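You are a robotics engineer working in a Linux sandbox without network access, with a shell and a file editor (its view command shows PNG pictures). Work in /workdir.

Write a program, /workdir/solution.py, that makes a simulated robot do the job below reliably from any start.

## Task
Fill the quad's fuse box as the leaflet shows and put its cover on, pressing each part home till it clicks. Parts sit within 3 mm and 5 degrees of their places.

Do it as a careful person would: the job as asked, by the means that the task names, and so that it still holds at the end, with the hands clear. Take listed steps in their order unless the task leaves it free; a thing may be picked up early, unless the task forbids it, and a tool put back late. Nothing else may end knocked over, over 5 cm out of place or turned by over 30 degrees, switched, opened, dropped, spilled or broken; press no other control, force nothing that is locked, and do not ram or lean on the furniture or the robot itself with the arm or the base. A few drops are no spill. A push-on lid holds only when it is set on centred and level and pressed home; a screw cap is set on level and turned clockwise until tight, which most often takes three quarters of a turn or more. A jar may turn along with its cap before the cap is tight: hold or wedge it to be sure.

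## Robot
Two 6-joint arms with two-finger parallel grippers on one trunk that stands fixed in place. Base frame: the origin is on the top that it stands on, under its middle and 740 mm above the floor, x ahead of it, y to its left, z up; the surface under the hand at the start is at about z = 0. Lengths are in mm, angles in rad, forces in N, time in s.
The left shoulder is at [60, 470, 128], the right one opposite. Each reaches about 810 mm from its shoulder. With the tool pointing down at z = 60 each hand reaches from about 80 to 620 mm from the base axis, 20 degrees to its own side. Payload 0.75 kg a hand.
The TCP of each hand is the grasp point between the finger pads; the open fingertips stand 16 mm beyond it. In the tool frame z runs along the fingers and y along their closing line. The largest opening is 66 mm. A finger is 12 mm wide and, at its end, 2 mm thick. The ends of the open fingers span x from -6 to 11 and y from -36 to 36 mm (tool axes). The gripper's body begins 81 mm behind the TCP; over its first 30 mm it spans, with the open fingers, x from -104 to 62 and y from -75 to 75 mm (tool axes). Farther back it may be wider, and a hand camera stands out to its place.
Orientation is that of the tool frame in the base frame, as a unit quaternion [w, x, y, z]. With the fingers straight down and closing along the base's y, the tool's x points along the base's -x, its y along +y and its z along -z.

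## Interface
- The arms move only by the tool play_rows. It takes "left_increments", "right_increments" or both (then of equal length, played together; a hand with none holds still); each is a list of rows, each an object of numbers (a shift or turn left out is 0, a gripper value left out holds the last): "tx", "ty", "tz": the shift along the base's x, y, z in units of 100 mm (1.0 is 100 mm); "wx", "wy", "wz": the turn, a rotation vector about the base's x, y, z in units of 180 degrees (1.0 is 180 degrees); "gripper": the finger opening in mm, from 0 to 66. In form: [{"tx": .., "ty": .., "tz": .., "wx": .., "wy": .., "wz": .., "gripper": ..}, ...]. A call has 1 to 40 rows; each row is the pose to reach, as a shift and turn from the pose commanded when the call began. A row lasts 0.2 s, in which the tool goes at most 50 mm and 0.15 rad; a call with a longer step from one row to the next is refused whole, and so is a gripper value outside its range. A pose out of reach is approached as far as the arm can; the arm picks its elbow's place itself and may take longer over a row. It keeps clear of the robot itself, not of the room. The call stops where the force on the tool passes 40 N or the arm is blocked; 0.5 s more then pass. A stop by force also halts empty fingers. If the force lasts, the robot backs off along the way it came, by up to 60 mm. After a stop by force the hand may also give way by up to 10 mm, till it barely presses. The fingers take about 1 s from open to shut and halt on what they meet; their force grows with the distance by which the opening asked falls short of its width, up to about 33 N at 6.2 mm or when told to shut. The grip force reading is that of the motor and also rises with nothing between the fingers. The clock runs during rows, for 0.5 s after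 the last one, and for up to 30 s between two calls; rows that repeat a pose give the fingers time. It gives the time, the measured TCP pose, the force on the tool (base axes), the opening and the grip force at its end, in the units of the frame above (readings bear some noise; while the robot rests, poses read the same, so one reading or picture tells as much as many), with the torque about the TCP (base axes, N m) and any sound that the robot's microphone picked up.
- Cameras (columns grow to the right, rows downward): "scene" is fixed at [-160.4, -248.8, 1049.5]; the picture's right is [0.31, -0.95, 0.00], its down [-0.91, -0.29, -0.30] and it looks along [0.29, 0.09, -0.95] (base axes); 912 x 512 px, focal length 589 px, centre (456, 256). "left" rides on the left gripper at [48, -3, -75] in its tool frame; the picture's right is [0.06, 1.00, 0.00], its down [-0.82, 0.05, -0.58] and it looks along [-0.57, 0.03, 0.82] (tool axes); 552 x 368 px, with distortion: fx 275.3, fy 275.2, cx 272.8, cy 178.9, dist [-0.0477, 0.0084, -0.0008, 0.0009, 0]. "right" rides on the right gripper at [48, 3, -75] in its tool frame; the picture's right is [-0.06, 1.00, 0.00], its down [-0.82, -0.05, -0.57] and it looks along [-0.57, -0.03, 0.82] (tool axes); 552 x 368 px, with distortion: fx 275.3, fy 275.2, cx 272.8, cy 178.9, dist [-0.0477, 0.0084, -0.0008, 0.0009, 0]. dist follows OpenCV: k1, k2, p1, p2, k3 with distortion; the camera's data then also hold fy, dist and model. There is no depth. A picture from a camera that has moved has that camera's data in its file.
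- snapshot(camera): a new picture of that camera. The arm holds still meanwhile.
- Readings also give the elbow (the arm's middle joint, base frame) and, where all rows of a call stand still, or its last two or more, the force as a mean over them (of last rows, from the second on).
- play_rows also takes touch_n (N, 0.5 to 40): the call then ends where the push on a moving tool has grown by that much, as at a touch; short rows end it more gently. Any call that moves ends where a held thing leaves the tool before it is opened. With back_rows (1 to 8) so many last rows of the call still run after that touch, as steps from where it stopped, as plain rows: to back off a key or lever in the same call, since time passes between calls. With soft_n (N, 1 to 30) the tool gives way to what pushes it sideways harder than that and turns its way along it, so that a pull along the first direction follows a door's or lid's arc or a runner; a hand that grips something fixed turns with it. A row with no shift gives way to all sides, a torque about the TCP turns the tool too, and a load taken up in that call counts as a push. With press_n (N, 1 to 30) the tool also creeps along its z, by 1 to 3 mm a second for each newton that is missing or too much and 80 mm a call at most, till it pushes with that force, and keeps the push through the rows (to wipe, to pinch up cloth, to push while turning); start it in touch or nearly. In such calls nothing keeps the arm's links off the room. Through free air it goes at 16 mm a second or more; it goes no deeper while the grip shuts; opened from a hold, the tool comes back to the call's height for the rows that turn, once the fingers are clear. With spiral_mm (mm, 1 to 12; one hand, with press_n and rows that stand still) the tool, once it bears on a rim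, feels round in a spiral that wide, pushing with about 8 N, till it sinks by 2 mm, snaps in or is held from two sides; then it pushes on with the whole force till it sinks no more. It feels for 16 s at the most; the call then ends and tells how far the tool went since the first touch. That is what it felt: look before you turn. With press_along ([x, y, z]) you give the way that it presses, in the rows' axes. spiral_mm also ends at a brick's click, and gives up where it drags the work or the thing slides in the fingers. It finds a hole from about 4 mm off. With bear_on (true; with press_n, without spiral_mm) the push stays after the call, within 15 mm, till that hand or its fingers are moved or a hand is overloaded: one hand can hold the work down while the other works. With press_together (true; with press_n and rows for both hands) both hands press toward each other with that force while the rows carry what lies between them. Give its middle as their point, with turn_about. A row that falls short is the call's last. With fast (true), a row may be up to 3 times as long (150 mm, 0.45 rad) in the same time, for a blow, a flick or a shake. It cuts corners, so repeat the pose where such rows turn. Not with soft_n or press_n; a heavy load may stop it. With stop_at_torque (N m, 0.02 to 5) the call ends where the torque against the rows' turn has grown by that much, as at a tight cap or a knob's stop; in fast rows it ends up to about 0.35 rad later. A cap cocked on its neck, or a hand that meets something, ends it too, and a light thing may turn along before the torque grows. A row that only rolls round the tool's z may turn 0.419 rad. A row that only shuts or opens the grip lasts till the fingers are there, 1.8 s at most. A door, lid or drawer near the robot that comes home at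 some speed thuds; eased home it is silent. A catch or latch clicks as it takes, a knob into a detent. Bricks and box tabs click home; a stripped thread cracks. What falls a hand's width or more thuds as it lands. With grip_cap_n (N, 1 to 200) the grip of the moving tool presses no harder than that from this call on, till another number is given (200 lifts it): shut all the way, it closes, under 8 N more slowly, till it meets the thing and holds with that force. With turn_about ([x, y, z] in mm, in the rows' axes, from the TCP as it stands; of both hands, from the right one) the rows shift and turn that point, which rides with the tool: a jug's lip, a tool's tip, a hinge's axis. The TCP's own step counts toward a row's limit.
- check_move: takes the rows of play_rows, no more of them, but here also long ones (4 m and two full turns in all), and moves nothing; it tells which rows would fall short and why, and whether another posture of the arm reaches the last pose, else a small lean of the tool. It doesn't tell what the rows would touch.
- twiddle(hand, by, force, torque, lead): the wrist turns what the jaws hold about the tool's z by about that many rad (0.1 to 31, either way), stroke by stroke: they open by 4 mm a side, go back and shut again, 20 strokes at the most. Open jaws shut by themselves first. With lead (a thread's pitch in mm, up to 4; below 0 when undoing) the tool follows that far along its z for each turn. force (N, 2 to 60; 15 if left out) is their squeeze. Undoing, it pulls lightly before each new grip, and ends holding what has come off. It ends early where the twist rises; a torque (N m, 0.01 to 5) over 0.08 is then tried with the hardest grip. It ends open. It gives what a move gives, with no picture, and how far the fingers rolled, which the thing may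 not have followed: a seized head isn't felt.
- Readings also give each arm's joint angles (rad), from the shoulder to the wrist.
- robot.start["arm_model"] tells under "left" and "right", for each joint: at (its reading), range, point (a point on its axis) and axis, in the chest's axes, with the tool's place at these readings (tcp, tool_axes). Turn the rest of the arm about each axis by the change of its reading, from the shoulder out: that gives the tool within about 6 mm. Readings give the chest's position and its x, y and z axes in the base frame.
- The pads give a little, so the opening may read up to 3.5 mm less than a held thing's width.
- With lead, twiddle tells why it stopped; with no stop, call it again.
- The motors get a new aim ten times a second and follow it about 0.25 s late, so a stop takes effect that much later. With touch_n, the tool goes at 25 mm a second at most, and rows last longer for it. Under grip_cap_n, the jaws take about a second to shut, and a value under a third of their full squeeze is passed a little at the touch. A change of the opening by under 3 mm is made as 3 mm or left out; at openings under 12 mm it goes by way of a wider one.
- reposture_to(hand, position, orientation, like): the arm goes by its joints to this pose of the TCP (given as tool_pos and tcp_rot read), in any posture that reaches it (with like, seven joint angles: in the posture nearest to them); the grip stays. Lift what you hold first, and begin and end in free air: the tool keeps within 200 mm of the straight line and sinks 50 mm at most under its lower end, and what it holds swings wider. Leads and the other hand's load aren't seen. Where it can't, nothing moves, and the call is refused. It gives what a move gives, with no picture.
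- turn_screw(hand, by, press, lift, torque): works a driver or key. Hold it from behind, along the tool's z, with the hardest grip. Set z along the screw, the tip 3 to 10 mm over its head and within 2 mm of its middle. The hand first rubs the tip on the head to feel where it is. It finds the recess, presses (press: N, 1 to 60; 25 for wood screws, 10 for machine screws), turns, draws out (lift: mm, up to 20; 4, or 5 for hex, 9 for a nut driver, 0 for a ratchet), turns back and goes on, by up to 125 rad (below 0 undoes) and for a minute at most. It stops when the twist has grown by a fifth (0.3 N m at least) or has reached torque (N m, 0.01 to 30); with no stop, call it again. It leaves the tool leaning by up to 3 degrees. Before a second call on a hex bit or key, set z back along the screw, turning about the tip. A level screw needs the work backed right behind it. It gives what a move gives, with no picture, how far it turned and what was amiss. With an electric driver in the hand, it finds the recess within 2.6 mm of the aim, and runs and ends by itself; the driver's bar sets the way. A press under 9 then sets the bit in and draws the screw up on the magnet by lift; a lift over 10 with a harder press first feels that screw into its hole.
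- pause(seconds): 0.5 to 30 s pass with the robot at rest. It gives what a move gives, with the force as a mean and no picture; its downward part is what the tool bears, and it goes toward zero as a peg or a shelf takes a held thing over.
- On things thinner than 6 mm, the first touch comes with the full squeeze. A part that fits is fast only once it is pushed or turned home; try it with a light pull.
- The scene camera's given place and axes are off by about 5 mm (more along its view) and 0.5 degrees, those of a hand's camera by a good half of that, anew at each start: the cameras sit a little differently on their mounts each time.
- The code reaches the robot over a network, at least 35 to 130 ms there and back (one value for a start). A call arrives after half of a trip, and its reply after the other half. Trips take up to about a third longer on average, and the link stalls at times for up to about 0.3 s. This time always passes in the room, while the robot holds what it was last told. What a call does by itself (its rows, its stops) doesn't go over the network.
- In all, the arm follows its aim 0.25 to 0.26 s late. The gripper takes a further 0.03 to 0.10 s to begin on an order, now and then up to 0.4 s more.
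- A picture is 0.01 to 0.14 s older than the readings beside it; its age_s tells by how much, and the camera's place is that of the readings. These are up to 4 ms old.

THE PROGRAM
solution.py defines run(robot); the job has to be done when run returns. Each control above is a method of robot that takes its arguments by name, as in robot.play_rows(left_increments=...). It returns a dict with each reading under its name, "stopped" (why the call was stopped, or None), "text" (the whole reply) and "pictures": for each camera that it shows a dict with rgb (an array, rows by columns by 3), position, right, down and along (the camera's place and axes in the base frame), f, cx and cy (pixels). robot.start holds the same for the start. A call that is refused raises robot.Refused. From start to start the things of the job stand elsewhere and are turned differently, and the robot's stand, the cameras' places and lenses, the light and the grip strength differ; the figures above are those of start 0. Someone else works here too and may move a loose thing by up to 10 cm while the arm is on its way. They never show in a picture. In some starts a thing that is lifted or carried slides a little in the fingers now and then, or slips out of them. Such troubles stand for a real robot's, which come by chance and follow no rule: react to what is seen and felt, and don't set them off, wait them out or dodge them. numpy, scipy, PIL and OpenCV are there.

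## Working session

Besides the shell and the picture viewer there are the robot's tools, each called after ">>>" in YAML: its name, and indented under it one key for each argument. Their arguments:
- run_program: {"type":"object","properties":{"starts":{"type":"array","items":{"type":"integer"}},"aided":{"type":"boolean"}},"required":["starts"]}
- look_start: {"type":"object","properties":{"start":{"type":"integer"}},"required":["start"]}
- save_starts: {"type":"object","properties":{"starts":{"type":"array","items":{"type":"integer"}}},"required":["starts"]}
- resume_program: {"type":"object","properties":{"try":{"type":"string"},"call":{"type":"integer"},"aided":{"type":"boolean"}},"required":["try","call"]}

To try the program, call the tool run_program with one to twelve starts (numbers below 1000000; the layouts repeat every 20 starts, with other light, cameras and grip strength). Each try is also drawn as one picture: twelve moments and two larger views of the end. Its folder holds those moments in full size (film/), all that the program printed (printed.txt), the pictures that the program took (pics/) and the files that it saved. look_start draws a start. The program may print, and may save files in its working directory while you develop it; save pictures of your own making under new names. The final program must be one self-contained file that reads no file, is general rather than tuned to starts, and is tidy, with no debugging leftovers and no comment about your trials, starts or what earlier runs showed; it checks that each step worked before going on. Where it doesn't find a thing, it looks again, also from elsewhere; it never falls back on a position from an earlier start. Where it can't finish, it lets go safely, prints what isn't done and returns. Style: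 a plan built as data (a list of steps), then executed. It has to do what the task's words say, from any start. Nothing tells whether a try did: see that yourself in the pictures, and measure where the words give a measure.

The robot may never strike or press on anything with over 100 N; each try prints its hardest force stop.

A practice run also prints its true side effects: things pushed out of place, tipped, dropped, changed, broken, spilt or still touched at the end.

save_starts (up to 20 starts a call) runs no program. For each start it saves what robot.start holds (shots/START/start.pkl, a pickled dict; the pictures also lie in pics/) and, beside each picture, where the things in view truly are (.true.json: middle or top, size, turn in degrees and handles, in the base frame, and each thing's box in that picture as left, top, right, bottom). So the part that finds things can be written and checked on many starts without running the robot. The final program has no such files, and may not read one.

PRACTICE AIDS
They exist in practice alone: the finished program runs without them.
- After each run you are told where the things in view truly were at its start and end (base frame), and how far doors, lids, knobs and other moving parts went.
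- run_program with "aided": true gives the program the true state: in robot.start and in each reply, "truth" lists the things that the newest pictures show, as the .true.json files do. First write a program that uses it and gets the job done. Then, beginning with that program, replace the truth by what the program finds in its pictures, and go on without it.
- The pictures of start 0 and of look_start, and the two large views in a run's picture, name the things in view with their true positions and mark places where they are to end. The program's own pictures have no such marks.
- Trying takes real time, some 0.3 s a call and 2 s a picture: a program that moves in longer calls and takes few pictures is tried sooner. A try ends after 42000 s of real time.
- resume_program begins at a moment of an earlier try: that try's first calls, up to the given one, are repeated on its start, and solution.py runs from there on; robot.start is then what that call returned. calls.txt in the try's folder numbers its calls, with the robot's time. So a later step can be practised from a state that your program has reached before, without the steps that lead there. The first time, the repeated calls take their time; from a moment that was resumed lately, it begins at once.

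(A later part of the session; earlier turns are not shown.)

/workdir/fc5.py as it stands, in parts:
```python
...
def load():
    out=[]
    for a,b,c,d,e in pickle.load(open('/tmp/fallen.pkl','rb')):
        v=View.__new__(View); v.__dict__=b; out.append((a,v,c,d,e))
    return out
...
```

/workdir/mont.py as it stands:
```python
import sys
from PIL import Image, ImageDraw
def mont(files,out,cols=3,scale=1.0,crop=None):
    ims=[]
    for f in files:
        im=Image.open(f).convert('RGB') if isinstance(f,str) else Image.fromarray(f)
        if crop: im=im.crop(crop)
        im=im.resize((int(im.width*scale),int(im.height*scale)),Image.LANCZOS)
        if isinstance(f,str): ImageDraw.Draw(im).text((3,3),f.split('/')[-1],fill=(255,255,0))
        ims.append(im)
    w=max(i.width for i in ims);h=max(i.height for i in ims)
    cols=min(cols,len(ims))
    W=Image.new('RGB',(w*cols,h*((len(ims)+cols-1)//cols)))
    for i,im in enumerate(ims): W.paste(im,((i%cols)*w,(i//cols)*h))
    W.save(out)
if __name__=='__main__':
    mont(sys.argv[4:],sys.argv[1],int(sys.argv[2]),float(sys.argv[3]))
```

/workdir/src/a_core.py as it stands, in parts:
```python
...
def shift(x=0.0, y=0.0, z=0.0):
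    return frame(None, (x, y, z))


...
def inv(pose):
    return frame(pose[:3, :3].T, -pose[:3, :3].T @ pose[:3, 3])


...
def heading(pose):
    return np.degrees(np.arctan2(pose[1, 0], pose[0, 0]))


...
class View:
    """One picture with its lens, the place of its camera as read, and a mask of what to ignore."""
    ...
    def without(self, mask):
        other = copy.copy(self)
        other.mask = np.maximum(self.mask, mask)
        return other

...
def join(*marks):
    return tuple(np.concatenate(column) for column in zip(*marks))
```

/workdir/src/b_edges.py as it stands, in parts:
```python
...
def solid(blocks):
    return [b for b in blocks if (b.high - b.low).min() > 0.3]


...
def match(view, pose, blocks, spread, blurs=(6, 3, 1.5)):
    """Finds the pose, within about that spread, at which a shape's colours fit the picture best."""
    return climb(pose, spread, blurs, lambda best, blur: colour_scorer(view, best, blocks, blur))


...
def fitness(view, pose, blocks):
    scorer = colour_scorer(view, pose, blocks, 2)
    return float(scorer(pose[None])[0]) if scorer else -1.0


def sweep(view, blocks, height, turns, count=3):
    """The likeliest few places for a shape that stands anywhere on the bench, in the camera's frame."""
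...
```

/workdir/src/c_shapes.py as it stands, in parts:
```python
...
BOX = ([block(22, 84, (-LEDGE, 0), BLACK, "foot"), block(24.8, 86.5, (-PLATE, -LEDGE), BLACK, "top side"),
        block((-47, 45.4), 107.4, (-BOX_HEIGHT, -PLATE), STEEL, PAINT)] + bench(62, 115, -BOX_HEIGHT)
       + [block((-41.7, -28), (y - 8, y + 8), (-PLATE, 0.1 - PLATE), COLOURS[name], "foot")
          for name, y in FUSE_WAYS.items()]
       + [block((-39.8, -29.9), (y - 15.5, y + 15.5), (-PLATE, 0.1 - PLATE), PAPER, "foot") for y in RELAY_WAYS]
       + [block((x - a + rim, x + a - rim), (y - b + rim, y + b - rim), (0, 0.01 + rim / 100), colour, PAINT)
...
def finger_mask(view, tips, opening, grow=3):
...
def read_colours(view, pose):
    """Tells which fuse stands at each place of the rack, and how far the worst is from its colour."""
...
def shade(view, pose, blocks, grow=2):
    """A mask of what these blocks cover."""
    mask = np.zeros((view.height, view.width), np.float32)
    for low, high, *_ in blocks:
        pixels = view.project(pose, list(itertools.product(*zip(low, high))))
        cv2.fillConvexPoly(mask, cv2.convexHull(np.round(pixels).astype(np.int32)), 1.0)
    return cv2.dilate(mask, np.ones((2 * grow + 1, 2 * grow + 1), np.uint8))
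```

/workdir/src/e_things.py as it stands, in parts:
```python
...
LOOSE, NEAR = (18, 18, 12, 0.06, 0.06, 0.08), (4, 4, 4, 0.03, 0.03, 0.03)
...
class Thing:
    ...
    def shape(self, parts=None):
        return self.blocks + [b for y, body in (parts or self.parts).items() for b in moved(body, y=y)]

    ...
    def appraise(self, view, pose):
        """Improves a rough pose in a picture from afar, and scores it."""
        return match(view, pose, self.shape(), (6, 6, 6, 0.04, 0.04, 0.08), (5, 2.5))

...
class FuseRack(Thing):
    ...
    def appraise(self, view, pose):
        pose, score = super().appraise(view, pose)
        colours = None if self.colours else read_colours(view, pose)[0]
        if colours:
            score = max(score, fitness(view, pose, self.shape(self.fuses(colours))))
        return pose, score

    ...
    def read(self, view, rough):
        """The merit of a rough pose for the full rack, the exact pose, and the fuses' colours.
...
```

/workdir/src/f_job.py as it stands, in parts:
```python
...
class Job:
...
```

```bash
cd /workdir && sed -n 1,50p runs/079_start1230/notes.txt | cut -c1-200; cat tl.py; python tl.py 077; python tl.py 038
```

```text
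3 survey fuse box None None [(0.89, 131, -91)]
3 survey fuse rack None None [(0.66, 132, 51), (0.72, 132, 129)]
5 survey fuse rack left (220, 250, 15) [(0.57, 164, 37), (0.62, 158, 117), (0.6, 161, -20)]
8 survey fuse rack right (220, 250, 15) [(0.7, 111, 62)]
11 survey fuse rack left (220, 50, 0) [(0.59, 148, 2)]
14 survey fuse rack right (220, 50, 0) [(0.63, 123, 72), (0.66, 125, 31)]
14 survey relay rack None None []
14 survey relay rack left (220, 250, 15) []
14 survey relay rack right (220, 250, 15) [(0.83, 98, -319)]
19 colours {-100: 'blue', -60: 'green', -20: 'orange', 20: 'yellow', 60: 'red', 100: 'white'} 1.11 [ 22. 48. -12.] [-1. -1. -1. -1. -1. -1. -1. 1.11 0.34 0.3 ]
23 colours {-100: 'blue', -60: 'orange', -20: 'yellow', 20: 'red', 60: 'white', 100: 'green'} 1.83 [ 4. 85. -5.] [ 1.83 1.44 1.47 1.5 1.7 0.94 -1. -1. -1. -1. ]
27 colours None -1.0 [-8. 84. 2.] [-1. -1. -1. -1. -1. -1. -1. -1. -1. -1.]
27 fault the fuse rack isn't where it was seen
31 survey fuse rack None None [(0.65, 131, 52), (0.72, 132, 128)]
33 survey fuse rack right (220, 50, 0) [(0.66, 123, 72), (0.62, 124, 31)]
36 survey fuse rack left (220, 50, 0) [(0.59, 148, 1)]
38 survey fuse rack left (220, 250, 15) [(0.59, 166, 40), (0.65, 159, 117), (0.61, 161, -19)]
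41 survey fuse rack right (380, 50, 0) []
44 survey fuse rack left (380, 50, 0) [(0.63, 142, 19)]
47 survey fuse rack right (220, 250, 15) [(0.58, 105, -278)]
50 survey fuse rack left (380, 250, 15) []
53 survey fuse rack right (380, 250, 15) [(0.71, 97, 242)]
56 survey fuse rack left (300, 450, 15) [(0.67, 180, 39), (0.64, 188, -9)]
60 colours {-100: 'blue', -60: 'green', -20: 'orange', 20: 'yellow', 60: 'red', 100: 'white'} 0.93 [ 3. 62. -17.] [-1. -1. -1. -1. -1. -1. -1. 0.93 0.67 0.46]
64 colours {-100: 'blue', -60: 'orange', -20: 'yellow', 20: 'red', 60: 'white', 100: 'green'} 2.0 [ 4. 97. -2.] [ 1.33 1.52 1.95 2. 1.94 1.3 -1. -1. -1. 0.5 ]
68 colours None -1.0 [-10. 135. -2.] [-1. -1. -1. -1. -1. -1. -1. -1. -1. -1.]
68 fault the fuse rack isn't where it was seen
72 survey fuse rack None None [(0.65, 132, 52), (0.7, 133, 128)]
74 survey fuse rack right (220, 50, 0) [(0.66, 125, 70), (0.61, 133, -14)]
77 survey fuse rack left (220, 50, 0) [(0.56, 147, 1)]
79 survey fuse rack left (220, 250, 15) [(0.56, 167, 39), (0.64, 161, 117), (0.6, 161, -19)]
82 survey fuse rack right (380, 50, 0) []
85 survey fuse rack left (380, 50, 0) [(0.63, 143, 18)]
88 survey fuse rack right (220, 250, 15) [(0.69, 111, 64)]
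93 colours {-100: 'blue', -60: 'orange', -20: 'yellow', 20: 'red', 60: 'white', 100: 'green'} 1.96 [12. 63. -2.] [-1. -1. -1. -1. -1. -1. -1. -1. 1.96 -1. ]
97 colours {-100: 'orange', -60: 'yellow', -20: 'red', 20: 'white', 60: 'green', 100: 'blue'} 2.52 [ 3. 103. -2.] [ 2.52 1.46 1.45 1.72 1.45 1.61 1.06 -1. -1. -1. ]
101 see fuse box m 3.10 w 18 sl 18/18 [ 3.5 -14.3 -0.9 -0.4 -1.7 3.5]
104 see fuse rack m 1.89 w 4 sl 0/0 [-16.4 -1.1 1.1 -0.5 1.6 -0.2]
107 see fuse rack m 1.92 w 4 sl 0/0 [-1.5 1.4 0.2 -0. -0. -0.1]
109 see fuse rack m 1.92 w 4 sl 0/0 [-1.3 0.2 -0.4 0. 0.2 -0.1]
118 feel yellow fuse s 0.73 [ 0.1 -0.8 -0.4 0.1 0.1 0.1] 28.1
118 lifted [ 6.7 146.8] h 47.6 [-0.1 0.5 -0.8] [-0. -0. -2.]
122 feel yellow fuse s 0.73 S [ 0. -0.7 -0.1 0.1 0.2 0.1] 28.1
122 see fuse box m 2.84 w 2.5 sl 12/12 [-2.6 -0.3 -0.6 -0.6 0.3 0. ]
122 hover [1.6 0.1] h 65.6 [ 0.5 -0.2 -0.2] [ 1. -7. 0.]
124 feel yellow fuse s 0.71 S [ 0. -0.6 0. -0. 0.2 -0. ] 28.1
124 see fuse box m 2.84 w 2.5 sl 13/13 [-1.2 0.6 0.7 0.4 -0.1 -0.1]
124 hover [ 1. -0.3] h 46.4 [-0.4 -0.2 0.2] [ 1. -6. 1.]
127 feel yellow fuse s 0.65 S [ 0. -0.7 -0.2 0.1 0.2 -0.1] 28.1
127 see fuse box m 2.88 w 1 sl 14/14 [-0.2 0. -0.1 -0.1 -0.1 -0. ]
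import sys,glob
for d in sorted(glob.glob('runs/%s_*'%sys.argv[1])):
    rows=[l.split() for l in open(d+'/calls.txt') if l.strip()]
    s=''.join({'play_rows':'.','snapshot':'S','check_move':'C'}.get(r[3],'?') for r in rows)
    groups=[];last=-9
    for i,c in enumerate(s):
        if c=='C':
            if i-last>3: groups.append(i)
            last=i
    segs=[(a+1,b-a,s[a:b].count('S')) for a,b in zip(groups,groups[1:]+[len(s)])]
    print(d[-4:],len(groups),' '.join('%d:%dc/%dS'%x for x in segs))
1008 6 4:4c/1S 8:62c/11S 70:58c/11S 128:103c/15S 231:67c/11S 298:147c/22S
1200 6 9:5c/1S 14:124c/16S 138:67c/11S 205:111c/15S 316:104c/15S 420:52c/12S
1203 6 9:5c/1S 14:63c/11S 77:110c/15S 187:112c/15S 299:58c/11S 357:59c/12S
1205 6 4:4c/1S 8:62c/11S 70:114c/15S 184:108c/16S 292:61c/11S 353:106c/16S
1148 13 27:5c/1S 32:4c/1S 36:23c/8S 59:4c/1S 63:54c/11S 117:51c/11S 168:58c/11S 226:99c/12S 325:61c/11S 386:52c/11S 438:56c/11S 494:75c/12S 569:52c/11S
1150 13 9:5c/1S 14:60c/11S 74:51c/11S 125:61c/11S 186:57c/11S 243:59c/11S 302:60c/11S 362:70c/12S 432:23c/5S 455:35c/13S 490:35c/13S 525:35c/13S 560:36c/14S
1153 9 9:5c/1S 14:51c/11S 65:55c/11S 120:54c/11S 174:56c/11S 230:53c/11S 283:55c/11S 338:89c/18S 427:69c/11S
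1159 10 4:4c/1S 8:56c/11S 64:56c/11S 120:59c/11S 179:64c/11S 243:53c/11S 296:51c/11S 347:71c/14S 418:28c/3S 446:56c/11S
1168 13 9:5c/1S 14:54c/11S 68:57c/11S 125:59c/11S 184:58c/11S 242:63c/11S 305:9c/2S 314:10c/2S 324:9c/2S 333:15c/2S 348:61c/11S 409:77c/12S 486:59c/11S
1188 9 4:4c/1S 8:54c/11S 62:59c/11S 121:63c/11S 184:58c/11S 242:56c/11S 298:56c/11S 354:73c/12S 427:77c/16S
```

```bash
cd /workdir && R=runs/079_start1230 && ls $R/pics/*.png | head -14 | tr '\n' ' '; python mont.py v/a.png 3 1 $(ls $R/pics/*.png | sed -n 4,12p); python -c "
from PIL import Image; print(Image.open('v/a.png').size)"; cat src/a_core.py | sed -n 1,185p
```

```text
runs/079_start1230/pics/000_left.png runs/079_start1230/pics/000_right.png runs/079_start1230/pics/000_scene.png runs/079_start1230/pics/005_scene.png runs/079_start1230/pics/008_left.png runs/079_start1230/pics/012_right.png runs/079_start1230/pics/016_left.png runs/079_start1230/pics/020_right.png runs/079_start1230/pics/027_left.png runs/079_start1230/pics/032_left.png runs/079_start1230/pics/037_left.png runs/079_start1230/pics/043_scene.png runs/079_start1230/pics/046_right.png runs/079_start1230/pics/050_left.png (2736, 1536)
"""Fills the quad's fuse box as its leaflet shows and puts the cover on.

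The things are found by fitting models of their shapes to the cameras' pictures. Each part is
steered to its seat by the hand's camera, felt into it and pressed till it clicks. The steps are
listed in plan(); lengths are in mm, and poses are 4 x 4 frames.
"""
import contextlib
import copy
import itertools
from collections import namedtuple

import cv2
import numpy as np
from scipy import optimize, special
from scipy.spatial.transform import Rotation


# ---------------------------------------------------------------- frames

QUARTERS = (0, 90, 180, 270)


def frame(rot=None, pos=(0, 0, 0)):
    out = np.eye(4)
    if rot is not None:
        out[:3, :3] = rot
    out[:3, 3] = pos
    return out


def shift(x=0.0, y=0.0, z=0.0):
    return frame(None, (x, y, z))


def turn(axis, degrees):
    return frame(Rotation.from_euler(axis, degrees, degrees=True).as_matrix())


def inv(pose):
    return frame(pose[:3, :3].T, -pose[:3, :3].T @ pose[:3, 3])


def place(pose, points):
    return np.asarray(points, float) @ pose[:3, :3].T + pose[:3, 3]


def twist(vector):
    """The frame for a shift (first three, mm) and a rotation vector (last three)."""
    return frame(Rotation.from_rotvec(vector[3:]).as_matrix(), vector[:3])


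def untwist(pose):
    return np.r_[pose[:3, 3], Rotation.from_matrix(pose[:3, :3]).as_rotvec()]


def heading(pose):
    return np.degrees(np.arctan2(pose[1, 0], pose[0, 0]))


def tilt(pose):
    return np.degrees(np.arccos(np.clip(pose[2, 2], -1, 1)))


def upright(pose, height):
    return shift(pose[0, 3], pose[1, 3], height) @ turn("z", heading(pose))


def apart(pose, other):
    """The distance between two frames, seen from above."""
    return np.linalg.norm((pose - other)[:2, 3])


def blend(pose, other, share):
    return pose @ twist(share * untwist(inv(pose) @ other))


def deepened(pose, distance):
    """A pose in a camera's frame, and the two that lie that much nearer and farther on its line of sight."""
    sight = pose[:3, 3] / np.linalg.norm(pose[:3, 3])
    return [shift(*(way * distance * sight)) @ pose for way in (0, -1, 1)]


def grid_of(*axes):
    """All offsets on a grid; each axis is given as its reach and its step."""
    values = [np.arange(-int(reach / step), int(reach / step) + 1) * float(step) for reach, step in axes]
    return np.stack(np.meshgrid(*values, indexing="ij"), -1).reshape(-1, len(axes))


def reading_pose(reply, side):
    w, x, y, z = reply[side + "_tcp_rot"]
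    return frame(Rotation.from_quat([x, y, z, w]).as_matrix(), reply[side + "_tool_pos"])


# ---------------------------------------------------------------- pictures

class View:
    """One picture with its lens, the place of its camera as read, and a mask of what to ignore."""

    def __init__(self, picture):
        self.rgb = np.asarray(picture["rgb"], np.float32)
        self.height, self.width = self.rgb.shape[:2]
        self.focal = np.array([picture["f"], picture.get("fy", picture["f"])], float)
        self.centre = np.array([picture["cx"], picture["cy"]], float)
        self.dist = np.array(picture.get("dist", np.zeros(5)), float)
        u, _, vt = np.linalg.svd(np.array([picture["right"], picture["down"], picture["along"]], float).T)
        self.pose = frame(u @ vt, picture["position"])
        self.mask = np.zeros((self.height, self.width), np.float32)
        self.wood = None

    def without(self, mask):
        other = copy.copy(self)
        other.mask = np.maximum(self.mask, mask)
        return other

    def against(self, wood):
        """The picture with the bench's own tones made known, against which small things are told from their likes."""
        other = copy.copy(self)
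        other.wood = wood
        return other

    def pixels(self, points):
        """Where points of the camera's frame lie in the picture."""
        depth = np.maximum(points[..., 2], 1e-3)
        x, y = np.clip(points[..., 0] / depth, -1.6, 1.6), np.clip(points[..., 1] / depth, -1.6, 1.6)
        k1, k2, p1, p2, k3 = self.dist[:5]
        r2 = x * x + y * y
        gain = 1 + r2 * (k1 + r2 * (k2 + r2 * k3))
        bent = np.stack([x * gain + 2 * p1 * x * y + p2 * (r2 + 2 * x * x),
                         y * gain + 2 * p2 * x * y + p1 * (r2 + 2 * y * y)], -1)
        return bent * self.focal + self.centre

    def project(self, pose, points):
        return self.pixels(place(pose, points))

    def rays(self, pixels):
        """Directions in the camera's frame, with a depth of one."""
        pixels = np.asarray(pixels, float)
        rays = np.concatenate([(pixels - self.centre) / self.focal, np.ones(pixels.shape[:-1] + (1,))], -1)
        for _ in range(8):
            rays[..., :2] += (pixels - self.pixels(rays)) / self.focal
        return rays

    def inside(self, pixels, margin=0):
        return ((pixels >= margin) & (pixels <= np.array([self.width, self.height]) - 1 - margin)).all(-1)


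def sample(image, pixels, border=cv2.BORDER_REPLICATE):
    """The image's values at fractional pixels, for any shape of pixel array."""
    flat = np.asarray(pixels, np.float32).reshape(-1, 2)
    count = len(flat)
    grid = np.zeros((-(-max(count, 1) // 1024) * 1024, 2), np.float32)
    grid[:count] = flat
    values = cv2.remap(image, grid.reshape(-1, 1024, 2), None, cv2.INTER_LINEAR, borderMode=border)
    return values.reshape((-1,) + image.shape[2:])[:count].reshape(np.shape(pixels)[:-1] + image.shape[2:])


def vertex(before, peak, after):
    """The offset of a parabola's top from the middle one of three values."""
    bend = np.minimum(before - 2 * peak + after, -1e-9)
    return np.clip(0.5 * (before - after) / bend, -0.5, 0.5)


def misfits(view, pose, marks):
    return ((view.project(pose, marks[0]) - marks[1]) * marks[2]).sum(-1)


def fit_pose(view, pose, marks, prior, spread, scale):
    """Moves a thing's pose (in the camera's frame) till its points lie on their marks.

    marks holds the points, the pixels where they were seen, the direction along which each was
    measured and its weight. Returns the pose and the misfits in pixels.
    """
    stiffness, steps = np.diag(1 / np.asarray(spread, float)), np.diag([1e-2] * 3 + [1e-4] * 3)
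    for _ in range(6):
        error = misfits(view, pose, marks)
        slope = np.stack([(misfits(view, pose @ twist(step), marks) - error) / step.sum() for step in steps], 1)
        trust = np.sqrt(marks[3]) / (1 + (error / scale) ** 2) / max(0.5 * scale, 0.35)
        system = np.vstack([slope * trust[:, None], stiffness])
        wanted = -np.r_[error * trust, stiffness @ untwist(inv(prior) @ pose)]
        pose = pose @ twist(np.linalg.lstsq(system, wanted, rcond=None)[0])
    return pose, misfits(view, pose, marks)


def join(*marks):
    return tuple(np.concatenate(column) for column in zip(*marks))
```

View /workdir/v/a.png

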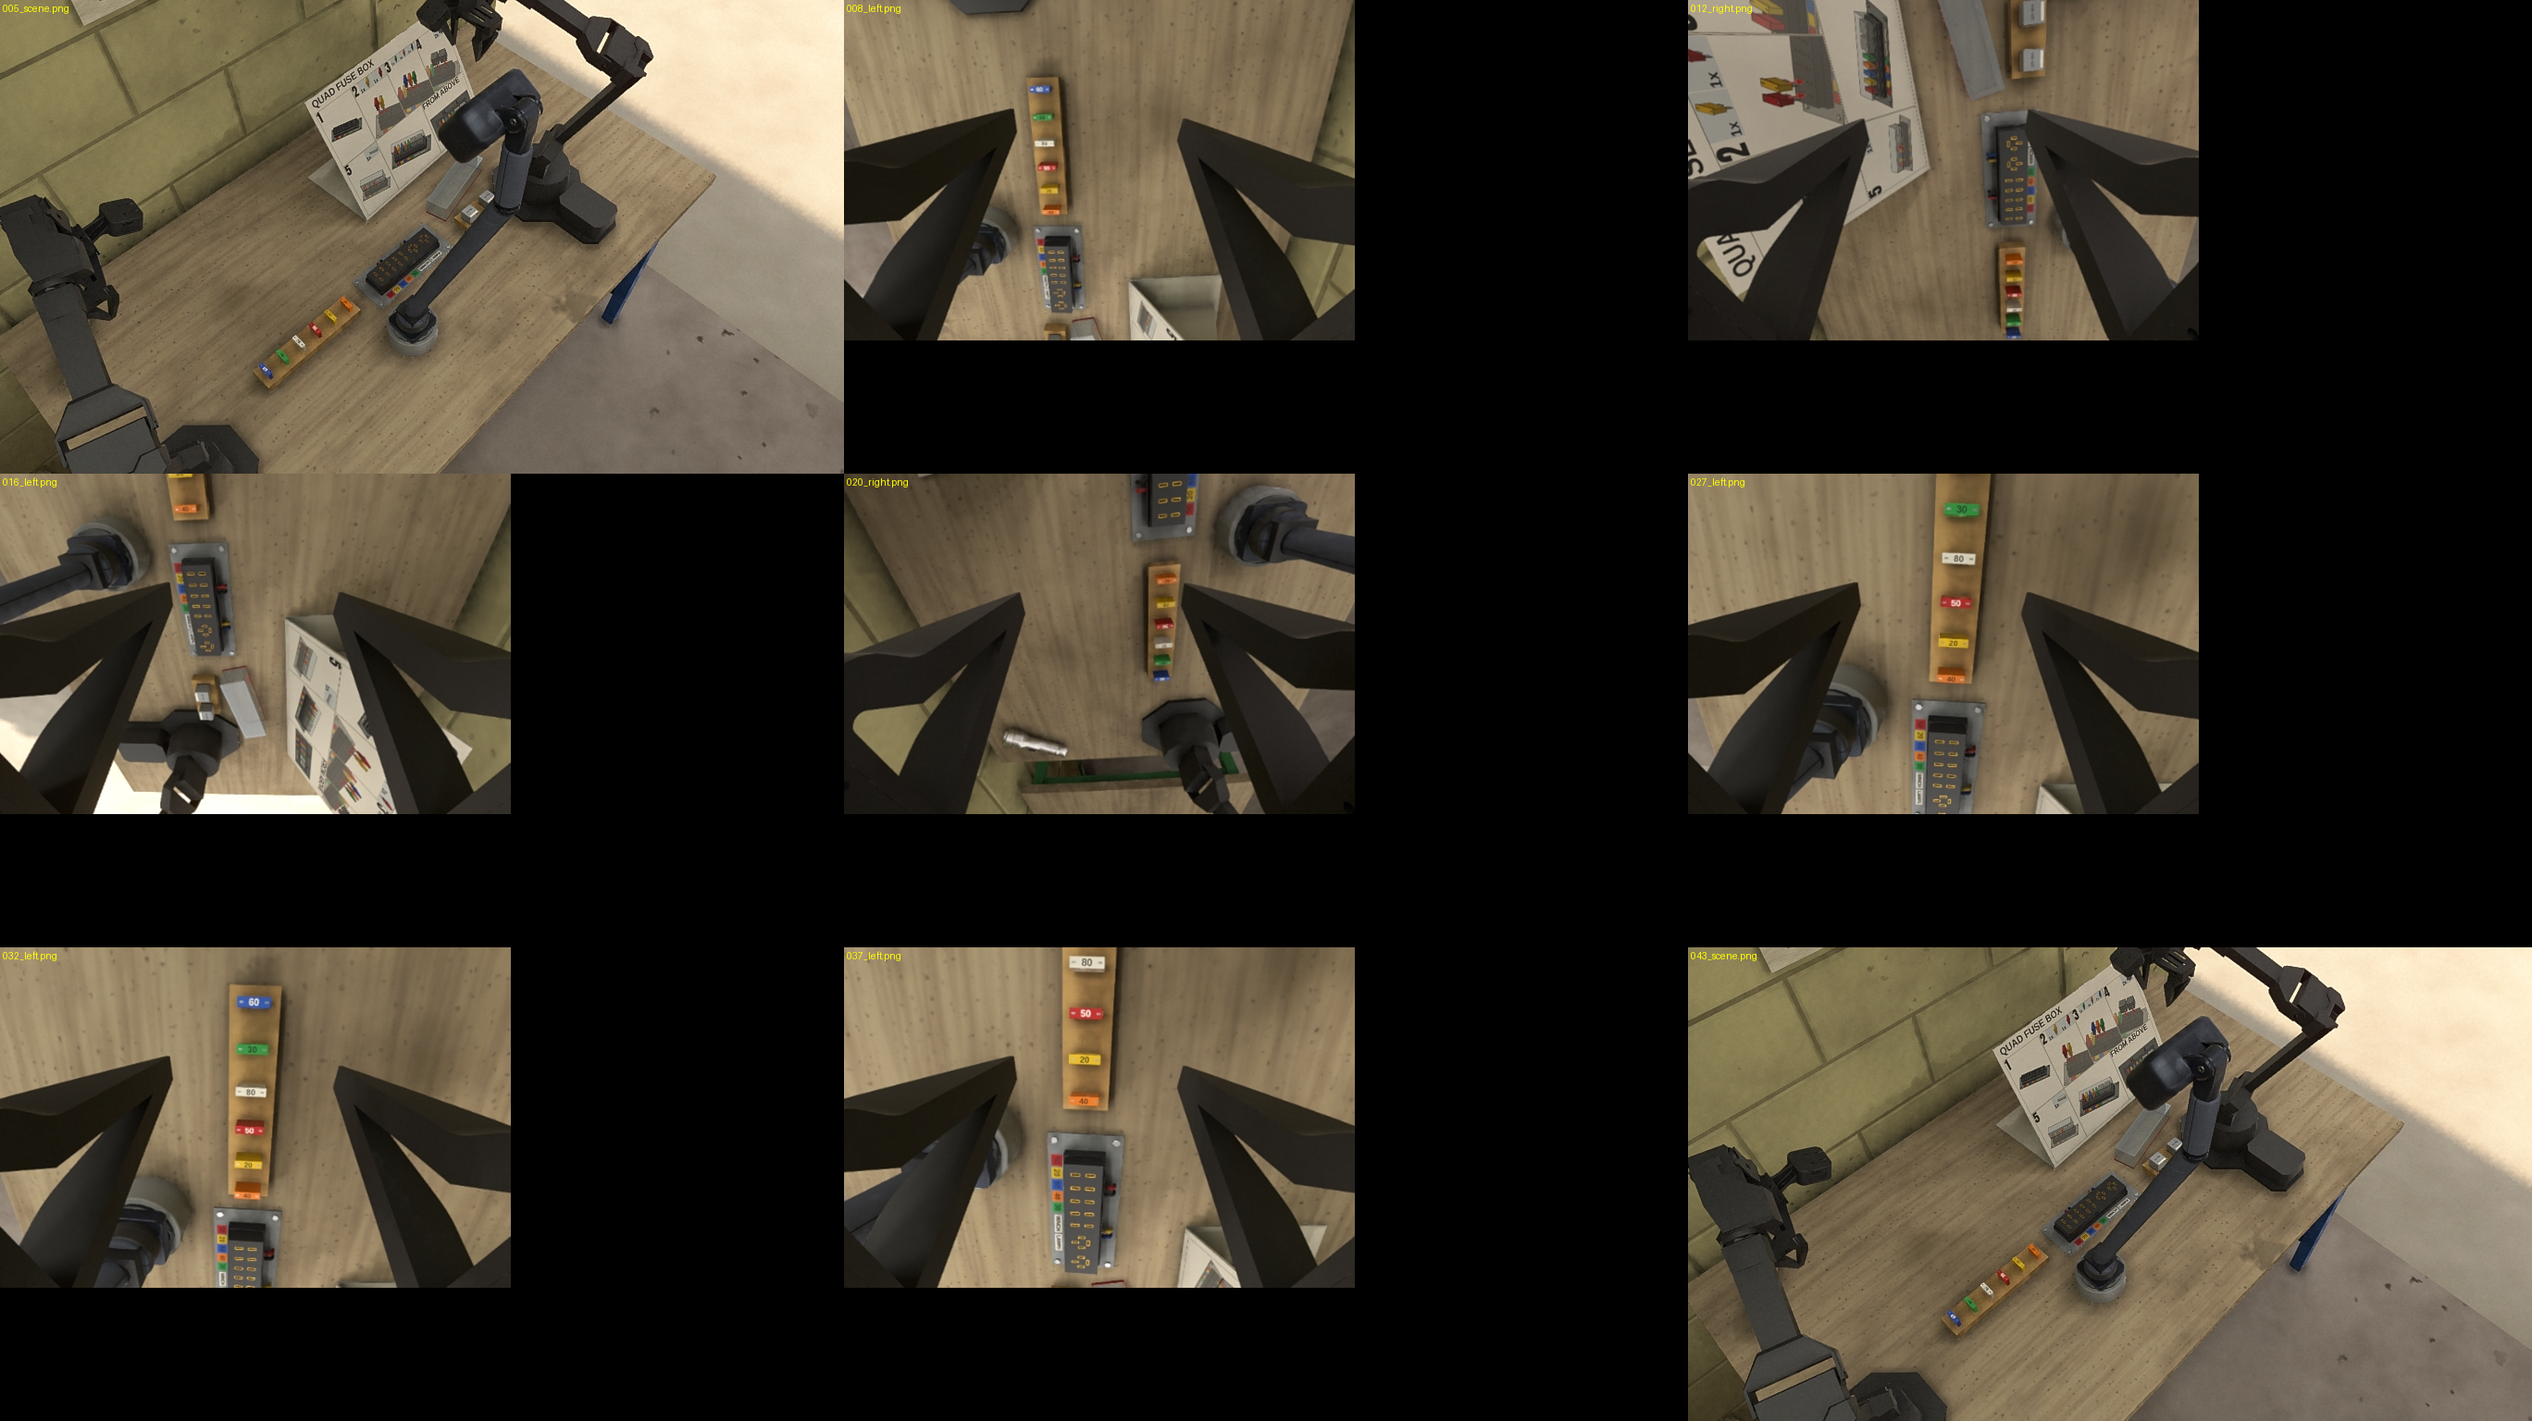

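```bash
cd /workdir && sed -n 95,327p src/b_edges.py; cat fb1.py | head -30
```

```text
    return points[keep], tangents[keep]


def edge_frames(view, pose, points, tangents):
    here = view.project(pose, points)
    along = view.project(pose, points + 0.5 * tangents) - here
    size = np.linalg.norm(along, axis=1, keepdims=True) + 1e-9
    along = along / size
    return here, along, np.c_[-along[:, 1], along[:, 0]], 2 * size[:, 0]


def edge_marks(view, pose, edges, reach, floor=4.0, sort="step"):
    """Looks across each edge point for the nearest "step" in colour, "rise" in light or thin "red" line."""
    points, tangents = edges
    here, along, normal, size = edge_frames(view, pose, points, tangents)
    keep = view.inside(here, 3) & (place(pose, points)[:, 2] > 15) & (size > 0.35) & (sample(view.mask, here) < 0.5)
    points, here, along, normal = points[keep], here[keep], along[keep], normal[keep]
    offsets = np.arange(-reach - 0.5, reach + 0.6, 0.5)
    span = np.arange(-5.5, 5.6) if sort == "red" else np.arange(-2.5, 2.6)

    def profile(across):
        grid = here[:, None, None] + (offsets + across)[:, None, None] * normal[:, None, None]
        return sample(view.rgb, grid + span[:, None] * along[:, None, None]).mean(2)

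    if sort == "red":
        steep = ((profile(-1) + profile(0) + profile(1)) / 3 - (profile(-4) + profile(4)) / 2) @ REDNESS
    else:
        change = (profile(1) + profile(0.5) - profile(-0.5) - profile(-1)) / 2
        steep = change.sum(2) / np.sqrt(3) if sort == "rise" else np.linalg.norm(change, axis=2)
    middle = steep[:, 1:-1]
    peaks = (middle >= steep[:, :-2]) & (middle > steep[:, 2:]) & (middle > floor)
    merit = peaks * np.sqrt(np.abs(middle)) * np.exp(-0.5 * (offsets[1:-1] / (0.6 * reach)) ** 2)
    rows, best = np.arange(len(points)), merit.argmax(1) + 1
    found = offsets[best] + 0.5 * vertex(steep[rows, best - 1], steep[rows, best], steep[rows, best + 1])
    weights = peaks.any(1) * np.clip(steep[rows, best] / (4 * floor), 0, 1)
    return points, here + found[:, None] * normal, normal, weights


def support(marks, misfit, within=1.0):
    """The share of the points looked for that were found where the fitted pose puts them."""
    return float(((marks[3] > 0) & (np.abs(misfit) < within)).sum() / max(len(misfit), 1))


def closeness(marks, misfit):
    """Like the support, but faint marks and those that lie a little off count less."""
    return float((marks[3] / (1 + (misfit / 0.6) ** 2)).sum() / max(len(misfit), 1))


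# ---------------------------------------------------------------- colours of known shapes

def tones(rgb):
    """Brightness and two colour contrasts, on a scale where light and colour cast only add a constant."""
    axes = np.array([(0.2, 0.2, 0.2), (1, -1, 0), (0.5, 0.5, -1)], np.float32)
    return np.log(np.asarray(rgb, np.float32) + 12) @ axes.T


def beside(shown, wood):
    """Tones by how much greyer or yellower than the bench they are, which shadows don't change."""
    return np.clip(shown - wood, (0, 0, -0.25), (0, 0, 0.3)).astype(np.float32)


def greyness(view, wood):
    """For each pixel, from 0 to 1, how much greyer than the bench it is."""
    return np.clip(beside(tones(view.rgb), wood)[..., 2] / -0.12, 0, 1)


def bench_tones(view):
    pixels = view.project(inv(view.pose), BENCH)
    shown = tones(sample(view.rgb, pixels)[view.inside(pixels) & (sample(view.mask, pixels) < 0.5)])
    return np.median(shown[shown[:, 2] > np.percentile(shown[:, 2], 25)], 0)


def free_in(view, points):
    """Which points of the base's frame the picture shows to be free, by the bare bench behind them."""
    pixels = view.project(inv(view.pose), points)
    shown = tones(sample(cv2.GaussianBlur(view.rgb, (0, 0), 1.5), pixels)) - bench_tones(view)
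    bare = np.linalg.norm(shown * (0.2, 1.4, 1), axis=-1) < 0.12
    return bare & view.inside(pixels) & (sample(view.mask, pixels) < 0.5)


def blurred(values, weight, sigma):
    """Blurs the values where they have weight; the blurred weight is the last channel."""
    both = cv2.GaussianBlur(np.dstack([values * weight[..., None], weight]).astype(np.float32), (0, 0), sigma)
    both[..., :-1] /= both[..., -1:] + 1e-4
    return both


def skin(eye, blocks, blur):
    """Points all over a shape as seen from the eye, and the blurred tones that they should show."""
    low, high = bounds(blocks)
    corners = np.array(list(itertools.product(*zip(low, high))))
    corners[:, 2] = np.minimum(corners[:, 2], eye[2] - 30)
    spread = (eye + (corners - eye) * (eye[2] / (eye[2] - corners[:, 2:])))[:, :2]
    step = max(blur / 3, 0.8)
    xs, ys = (np.arange(max(a, c - 40), min(b, d + 40), step)
              for a, b, c, d in zip(spread.min(0), spread.max(0), low, high))
    if eye[2] < 10 or min(len(xs), len(ys)) < 2:
        return np.zeros((2, 0, 3))
    grid = np.stack(np.meshgrid(xs, ys, [0.0], indexing="ij"), -1)[:, :, 0]
    rays = grid.reshape(-1, 3) - eye
    depth, which, axis = join(*[cast(eye, some, blocks) for some in np.array_split(rays, 1 + len(rays) // 1000)])
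    colours = np.array([b.colour or (np.nan,) * 3 for b in blocks], float)[which]
    known = np.isfinite(depth) & np.isfinite(colours[:, 0])
    shown = np.nan_to_num(tones(np.where(axis[:, None] == 2, colours, 0.68 * np.maximum(colours - (15, 22, 32), 0))))
    wanted = blurred(shown.reshape(grid.shape), known.reshape(grid.shape[:2]) * 1.0, blur / step).reshape(-1, 4)
    keep = known & (wanted[:, 3] > 0.7)
    return eye + depth[keep, None] * rays[keep], wanted[keep, :3]


def likeness(view, image, poses, points, wanted):
    """For each pose, from -1 to 1, how like the wanted tones the picture is. Hidden points count against it."""
    scores = []
    if view.wood is not None:
        wanted = beside(wanted, tones(WOOD))
    lens = np.array([(view.focal[0], 0, view.centre[0]), (0, view.focal[1], view.centre[1]), (0, 0, 1)])
    points = np.c_[points, np.ones(len(points))].astype(np.float32).T
    for part in np.array_split((lens @ poses[:, :3]).astype(np.float32), 1 + len(poses) // 2000):
        rays = part @ points
        depth = np.maximum(rays[:, 2], 1e-3)
        values = cv2.remap(image, rays[:, 0] / depth, rays[:, 1] / depth, cv2.INTER_LINEAR)
        weight = values[..., 3]
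        total = weight.sum(1) + 1e-3
        seen = values[..., :3] * weight[..., None]
        a, b = np.einsum("nmc->nc", seen), weight @ wanted
        both = np.einsum("nmc,mc->n", seen, wanted) - (a * b).sum(1) / total
        power = (np.einsum("nmc,nmc->n", seen, values[..., :3]) + weight @ (wanted ** 2).sum(1)
                 - (a * a + b * b - (view.wood is not None) * (a - b) ** 2).sum(1) / total)
        scores.append(2 * both / (power + (len(wanted) - total) * wanted.var(0).sum() * 0.5))
    return np.concatenate(scores)


def plain(view, sigma):
    """The picture's tones without the lens's distortion, blurred."""
    grid = np.stack(np.meshgrid(np.arange(view.width), np.arange(view.height)), -1)
    pixels = view.pixels(np.dstack([(grid - view.centre) / view.focal, np.ones(grid.shape[:2])]))
    free = sample(1 - view.mask, pixels, cv2.BORDER_CONSTANT)
    shown = tones(view.rgb) if view.wood is None else beside(tones(view.rgb), view.wood)
    out = blurred(sample(shown, pixels), free, sigma)
    out[..., 3] = free
    return out


def twists(vectors):
    poses = np.tile(np.eye(4), (len(vectors), 1, 1))
    poses[:, :3, :3], poses[:, :3, 3] = Rotation.from_rotvec(vectors[:, 3:]).as_matrix(), vectors[:, :3]
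    return poses


def climb(pose, spread, blurs, scorer_for):
    """Searches about that spread round a pose for the best score, from coarse to fine."""
    dice, spread = np.random.default_rng(0), np.asarray(spread, float)
    mean, scatter, score = np.zeros(6), np.eye(6), -1.0
    for blur in blurs:
        scorer = scorer_for(pose @ twist(mean * spread), blur)
        if scorer is None:
            return pose, -1.0
        for _ in range(5):
            tries = np.r_[[mean], dice.multivariate_normal(mean, scatter, 450)]
            scores = scorer(pose @ twists(tries * spread))
            elite = tries[np.argsort(0.002 * (tries ** 2).sum(1) - scores)[:40]]
            scatter = 0.25 * scatter + 0.75 * (elite - mean).T @ (elite - mean) / len(elite)
            mean, score = elite.mean(0), scores.max()
        scatter = scatter + 0.007 * np.eye(6)
    return pose @ twist(mean * spread), float(score)


def colour_scorer(view, pose, blocks, blur):
    """A function that scores poses near this one by a shape's colours, if enough of it is in view."""
    points, wanted = skin(inv(pose)[:3, 3], blocks, blur)
    pixels = view.project(pose, points)
    keep = np.flatnonzero(view.inside(pixels) & (sample(view.mask, pixels) < 0.5))
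    if len(keep) < 60:
        return None
    keep = np.random.default_rng(0).permutation(keep)[:900]
    image = plain(view, blur * view.focal[0] / max(np.median(place(pose, points[keep])[:, 2]), 40))
    return lambda poses: likeness(view, image, poses, points[keep], wanted[keep])


def match(view, pose, blocks, spread, blurs=(6, 3, 1.5)):
    """Finds the pose, within about that spread, at which a shape's colours fit the picture best."""
    return climb(pose, spread, blurs, lambda best, blur: colour_scorer(view, best, blocks, blur))


def ridges(view, hue, width):
    """How strongly each pixel stands out as part of a line of that hue, up to that wide."""
    tinged = cv2.GaussianBlur(view.rgb @ hue, (0, 0), 1.5)
    return cv2.morphologyEx(tinged, cv2.MORPH_TOPHAT, cv2.getStructuringElement(cv2.MORPH_ELLIPSE, (width, width)))


def match_lines(view, pose, spread, points, hue):
    """Finds the pose, within about that spread, that puts these points on thin lines of that hue."""
    ridge = ridges(view, hue, 13)
    ridge = np.clip((ridge - np.median(ridge)) * 60 / view.rgb.mean(), 0, 1.5 if hue is REDNESS else 5)

    def scorer_for(best, blur):
        pixels = view.project(best, points)
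        shown = points[view.inside(pixels, 8) & (sample(view.mask, pixels) < 0.5)]
        image = cv2.GaussianBlur(ridge / max(ridge.max(), 1), (0, 0), blur) * max(1, blur / 2)

        def scorer(poses):
            moved_points = shown @ poses[:, :3, :3].transpose(0, 2, 1) + poses[:, None, :3, 3]
            return sample(image, view.pixels(moved_points), cv2.BORDER_CONSTANT).mean(1)

        return scorer if len(shown) >= 20 else None

    return climb(pose, spread, (7, 4, 1.5), scorer_for)[0]


def fitness(view, pose, blocks):
    scorer = colour_scorer(view, pose, blocks, 2)
    return float(scorer(pose[None])[0]) if scorer else -1.0


def sweep(view, blocks, height, turns, count=3):
    """The likeliest few places for a shape that stands anywhere on the bench, in the camera's frame."""
    spots = BENCH + (0, 0, height)
    seen = place(inv(view.pose), spots)
    spots = spots[view.inside(view.pixels(seen)) & (seen[:, 2] > 50) & (np.abs(seen[:, :2]).max(1) < 1.2 * seen[:, 2])]
    if len(spots) == 0:
        return []
    points, wanted = skin(np.array([0, 0, 5000.0]), blocks, 6)
    keep = np.random.default_rng(0).permutation(len(points))[:160]
    image = plain(view, 5 * view.focal[0] / np.median(place(inv(view.pose), spots)[:, 2]))
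    vectors = np.zeros((len(spots) * len(turns), 6))
    vectors[:, :3], vectors[:, 5] = np.repeat(spots, len(turns), 0), np.tile(np.radians(turns), len(spots))
    poses = inv(view.pose) @ twists(vectors)
    scores, found = likeness(view, image, poses, points[keep], wanted[keep]), []
    for _ in range(count):
        best = scores.argmax()
        found.append(poses[best])
        same = np.linalg.norm(vectors[:, :2] - vectors[best, :2], axis=1) < 40
        scores[same & (np.cos(vectors[:, 5] - vectors[best, 5]) > 0)] = -1
    return found
import glob,sys
src=''.join(open(f).read() for f in sorted(glob.glob('src/[a-z]_*.py')))+open('dbg.py').read()
exec(src)
for d in sys.argv[1:]:
    start,log=pickle.load(open(f'runs/{d}/log.pkl','rb')); N=pickle.load(open(f'runs/{d}/notes.pkl','rb'))
    class R: pass
    R.start=start; hands={s:Hand(R,s) for s in('left','right')}
    for n in [n for n in N if n[1]=='see' and n[2]=='fuse box'][:4]:
        name,k,r=log[n[0]-1]; v=View(r['pictures'][k['camera']]); v=v.without(finger_mask(v,hands[k['camera']].seen_tips,66))
        pose=inv(v.pose)@n[3]; p,share=track(v,pose,pose,LOOSE,BOX,slots=True)
        print(d,n[0],round(n[5],2),'share',round(share,2),'like',round(fitness(v,p,BOX),2))
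```

```bash
cd /workdir && cat > fr1.py <<'E'
import glob,sys,time
src=''.join(open(f).read() for f in sorted(glob.glob('src/[a-z]_*.py')))+open('dbg.py').read()
exec(src)
d=sys.argv[1]
start,log=pickle.load(open(f'runs/{d}/log.pkl','rb'))
class R: pass
R.start=start; job=Job(R); hands={h.side:h for h in job.hands}
s=int(d[-4:])%20; o=(100,0) if s==5 else (150,-50) if s in(11,12,14,16) else (0,0)
true=shift(128+o[0],160+o[1],19); box=shift(128+o[0],-100+o[1],33)
rack=job.sources['fuses']
for n,(name,k,r) in enumerate(log[:16]):
    if name!='snapshot': continue
    v=View(r['pictures'][k['camera']])
    if k['camera']!='scene': v=v.without(finger_mask(v,hands[k['camera']].seen_tips,66))
    pose,score=match(v,inv(v.pose)@box,BOX,LOOSE,(8,4))
    if score>.55: v=v.without(shade(v,pose,solid(BOX),1))
    print(n+1,k['camera'],'box',round(score,2))
    for p in sweep(v,rack.shape(),rack.height,rack.turns):
        q,sc=rack.appraise(v,p); print('   sweep',(v.pose@p)[:2,3].round(),round(heading(v.pose@p)),'->',(v.pose@q)[:3,3].round(),round(sc,2),round(fitness(v,q,rack.shape()),2),round(read_colours(v,q)[1],2))
    p=match(v,inv(v.pose)@true,rack.shape(),LOOSE)[0]
    q,sc=rack.appraise(v,p); print('   true',(v.pose@q)[:3,3].round(),round(sc,2),round(fitness(v,q,rack.shape()),2),round(read_colours(v,q)[1],2))
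E
python fr1.py 079_start1230; grep -n "BENCH =" -A2 src/b_edges.py; for f in runs/07[5-9]_*/notes.txt; do echo -n "$(echo $f | cut -c15-18):$(grep -c 'survey fuse rack' $f)/$(grep -c 'colours [{N]' $f)/$(grep -m1 'colours {' $f | sed 's/.*} [0-9.]* \[\([^]]*\)\].*/\1/' | awk '{print $2}') "; done
```

```text
7:BENCH = grid_of((407, 11), (600, 11), (0, 1)) + (253, 0, 0)
8-REDNESS, YELLOWNESS = np.array([(0.775, -1.225, 0.45), (0.6, 0.4, -1)], np.float32)
9-
1190:0/0/ 1191:0/0/ 1193:0/0/ 1196:0/0/ 1197:0/0/ 1199:0/0/ 1190:1/1/3. 1200:3/1/50. 1201:5/1/1. 1202:1/1/11. 1203:1/1/10. 1204:3/1/64. 1205:1/1/6. 1206:1/1/17. 1207:2/1/-8. 1208:1/1/-8. 1008:1/1/26. 1200:1/1/50. 1203:1/1/10. 1205:1/1/7. 1209:1/1/-1. 1210:2/2/23. 1211:1/1/5. 1212:1/1/17. 1213:1/1/50. 1214:1/1/8. 1215:5/2/31. 1216:1/1/5. 1217:1/1/8. 1218:1/1/-2. 1219:1/1/23. 1220:1/1/37. 1221:5/1/42. 1222:9/1/38. 1223:1/1/40. 1224:3/1/54. 1225:1/1/7. 1226:1/1/1. 1227:1/1/8. 1228:5/2/40. 1229:1/1/1. 1230:22/8/48. 1231:1/1/9. 1232:1/1/-19. Traceback (most recent call last):
  File "/workdir/fr1.py", line 7, in <module>
    R.start=start; job=Job(R); hands={h.side:h for h in job.hands}
                       ~~~^^^
  File "<string>", line 1318, in __init__
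AttributeError: type object 'R' has no attribute 'Refused'
```

```bash
cd /workdir && sed -i 's/^class R: pass/class R: Refused=OSError/' fr1.py && python fr1.py 079_start1230; python fr1.py 079_start1222
```

```text
3 scene box 0.89
   sweep [132.  55.] 0 -> [131.  52.  23.] 0.65 0.64 inf
   sweep [132. 121.] 0 -> [132. 128.  20.] 0.7 0.69 inf
   sweep [ 132. -286.] 20 -> [ 134. -301.   31.] 0.38 0.34 1.07
   true [129. 169.  28.] 0.89 0.79 0.38
5 left box 0.81
   sweep [165.  33.] 10 -> [163.  38.  15.] 0.57 0.57 inf
   sweep [154. 110.] 0 -> [160. 117.  27.] 0.63 0.59 inf
   sweep [154. -11.] 0 -> [161. -20.  30.] 0.6 0.59 inf
   true [157. 155.  26.] 0.83 0.72 0.44
8 right box 0.8
   sweep [ 242. -341.] 20 -> [ 242. -337.   14.] 0.45 0.41 inf
   sweep [ 110. -286.] 10 -> [ 106. -278.   15.] 0.38 0.37 inf
   sweep [110.  66.] 10 -> [111.  64.  22.] 0.68 0.66 inf
   true [110. 132.  30.] 0.89 0.69 0.48
11 left box 0.8
   sweep [143.  11.] 10 -> [147.   8.  25.] 0.57 0.48 inf
   sweep [ 308. -462.] 10 -> [ 314. -464.   25.] 0.47 0.47 1.07
   sweep [ 286. -363.] 20 -> [ 287. -365.   22.] 0.48 0.45 1.07
   true [132. 143.   6.] 0.74 0.71 inf
14 right box 0.72
   sweep [121.  77.] 0 -> [123.  72.  18.] 0.65 0.6 inf
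   sweep [-121.  -33.] 60 -> [-127.  -32.   19.] 0.32 0.31 inf
   sweep [121.  33.] 0 -> [124.  33.  18.] 0.63 0.61 inf
   true [122. 143.  27.] 0.89 0.73 0.47
3 scene box 0.93
   sweep [154.   0.] 10 -> [151.  -7.  17.] 0.5 0.49 inf
   sweep [ 297. -385.] 10 -> [ 293. -376.   17.] 0.41 0.38 0.98
   sweep [ 187. -242.] -10 -> [ 187. -244.   17.] 0.29 0.27 1.07
   true [149. 150.  24.] 0.55 0.39 0.69
5 left box 0.85
   sweep [143.  44.] 0 -> [147.  49.  31.] 0.56 0.52 inf
   sweep [154.  -0.] 10 -> [158. -10.  30.] 0.49 0.49 inf
   sweep [143. 121.] 0 -> [143. 128.  23.] 0.58 0.59 inf
   true [142. 166.  33.] 0.85 0.69 0.52
8 right box 0.6
   sweep [121. 110.] -10 -> [132. 115.  35.] 0.75 0.61 0.89
   sweep [110.  33.] -10 -> [126.  44.  32.] 0.65 0.6 inf
   sweep [ 253. -319.] 10 -> [ 250. -317.   17.] 0.42 0.36 inf
   true [134. 150.  39.] 0.75 0.76 inf
11 left box 0.85
   sweep [132.  11.] 10 -> [138.  20.  25.] 0.49 0.49 inf
   sweep [ 286. -363.] 0 -> [ 288. -364.   12.] 0.48 0.45 1.07
   sweep [88. 66.] 80 -> [68. 70. 21.] 0.4 0.36 inf
   true [129. 159.  25.] 0.64 0.64 inf
14 right box 0.71
   sweep [121.  88.] 0 -> [120.  79.  22.] 0.6 0.63 inf
   sweep [121. 132.] 0 -> [121. 117.  25.] 0.61 0.63 inf
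   sweep [99. 22.] -10 -> [118.  35.  25.] 0.64 0.61 inf
   true [123. 154.  32.] 0.75 0.73 inf
```

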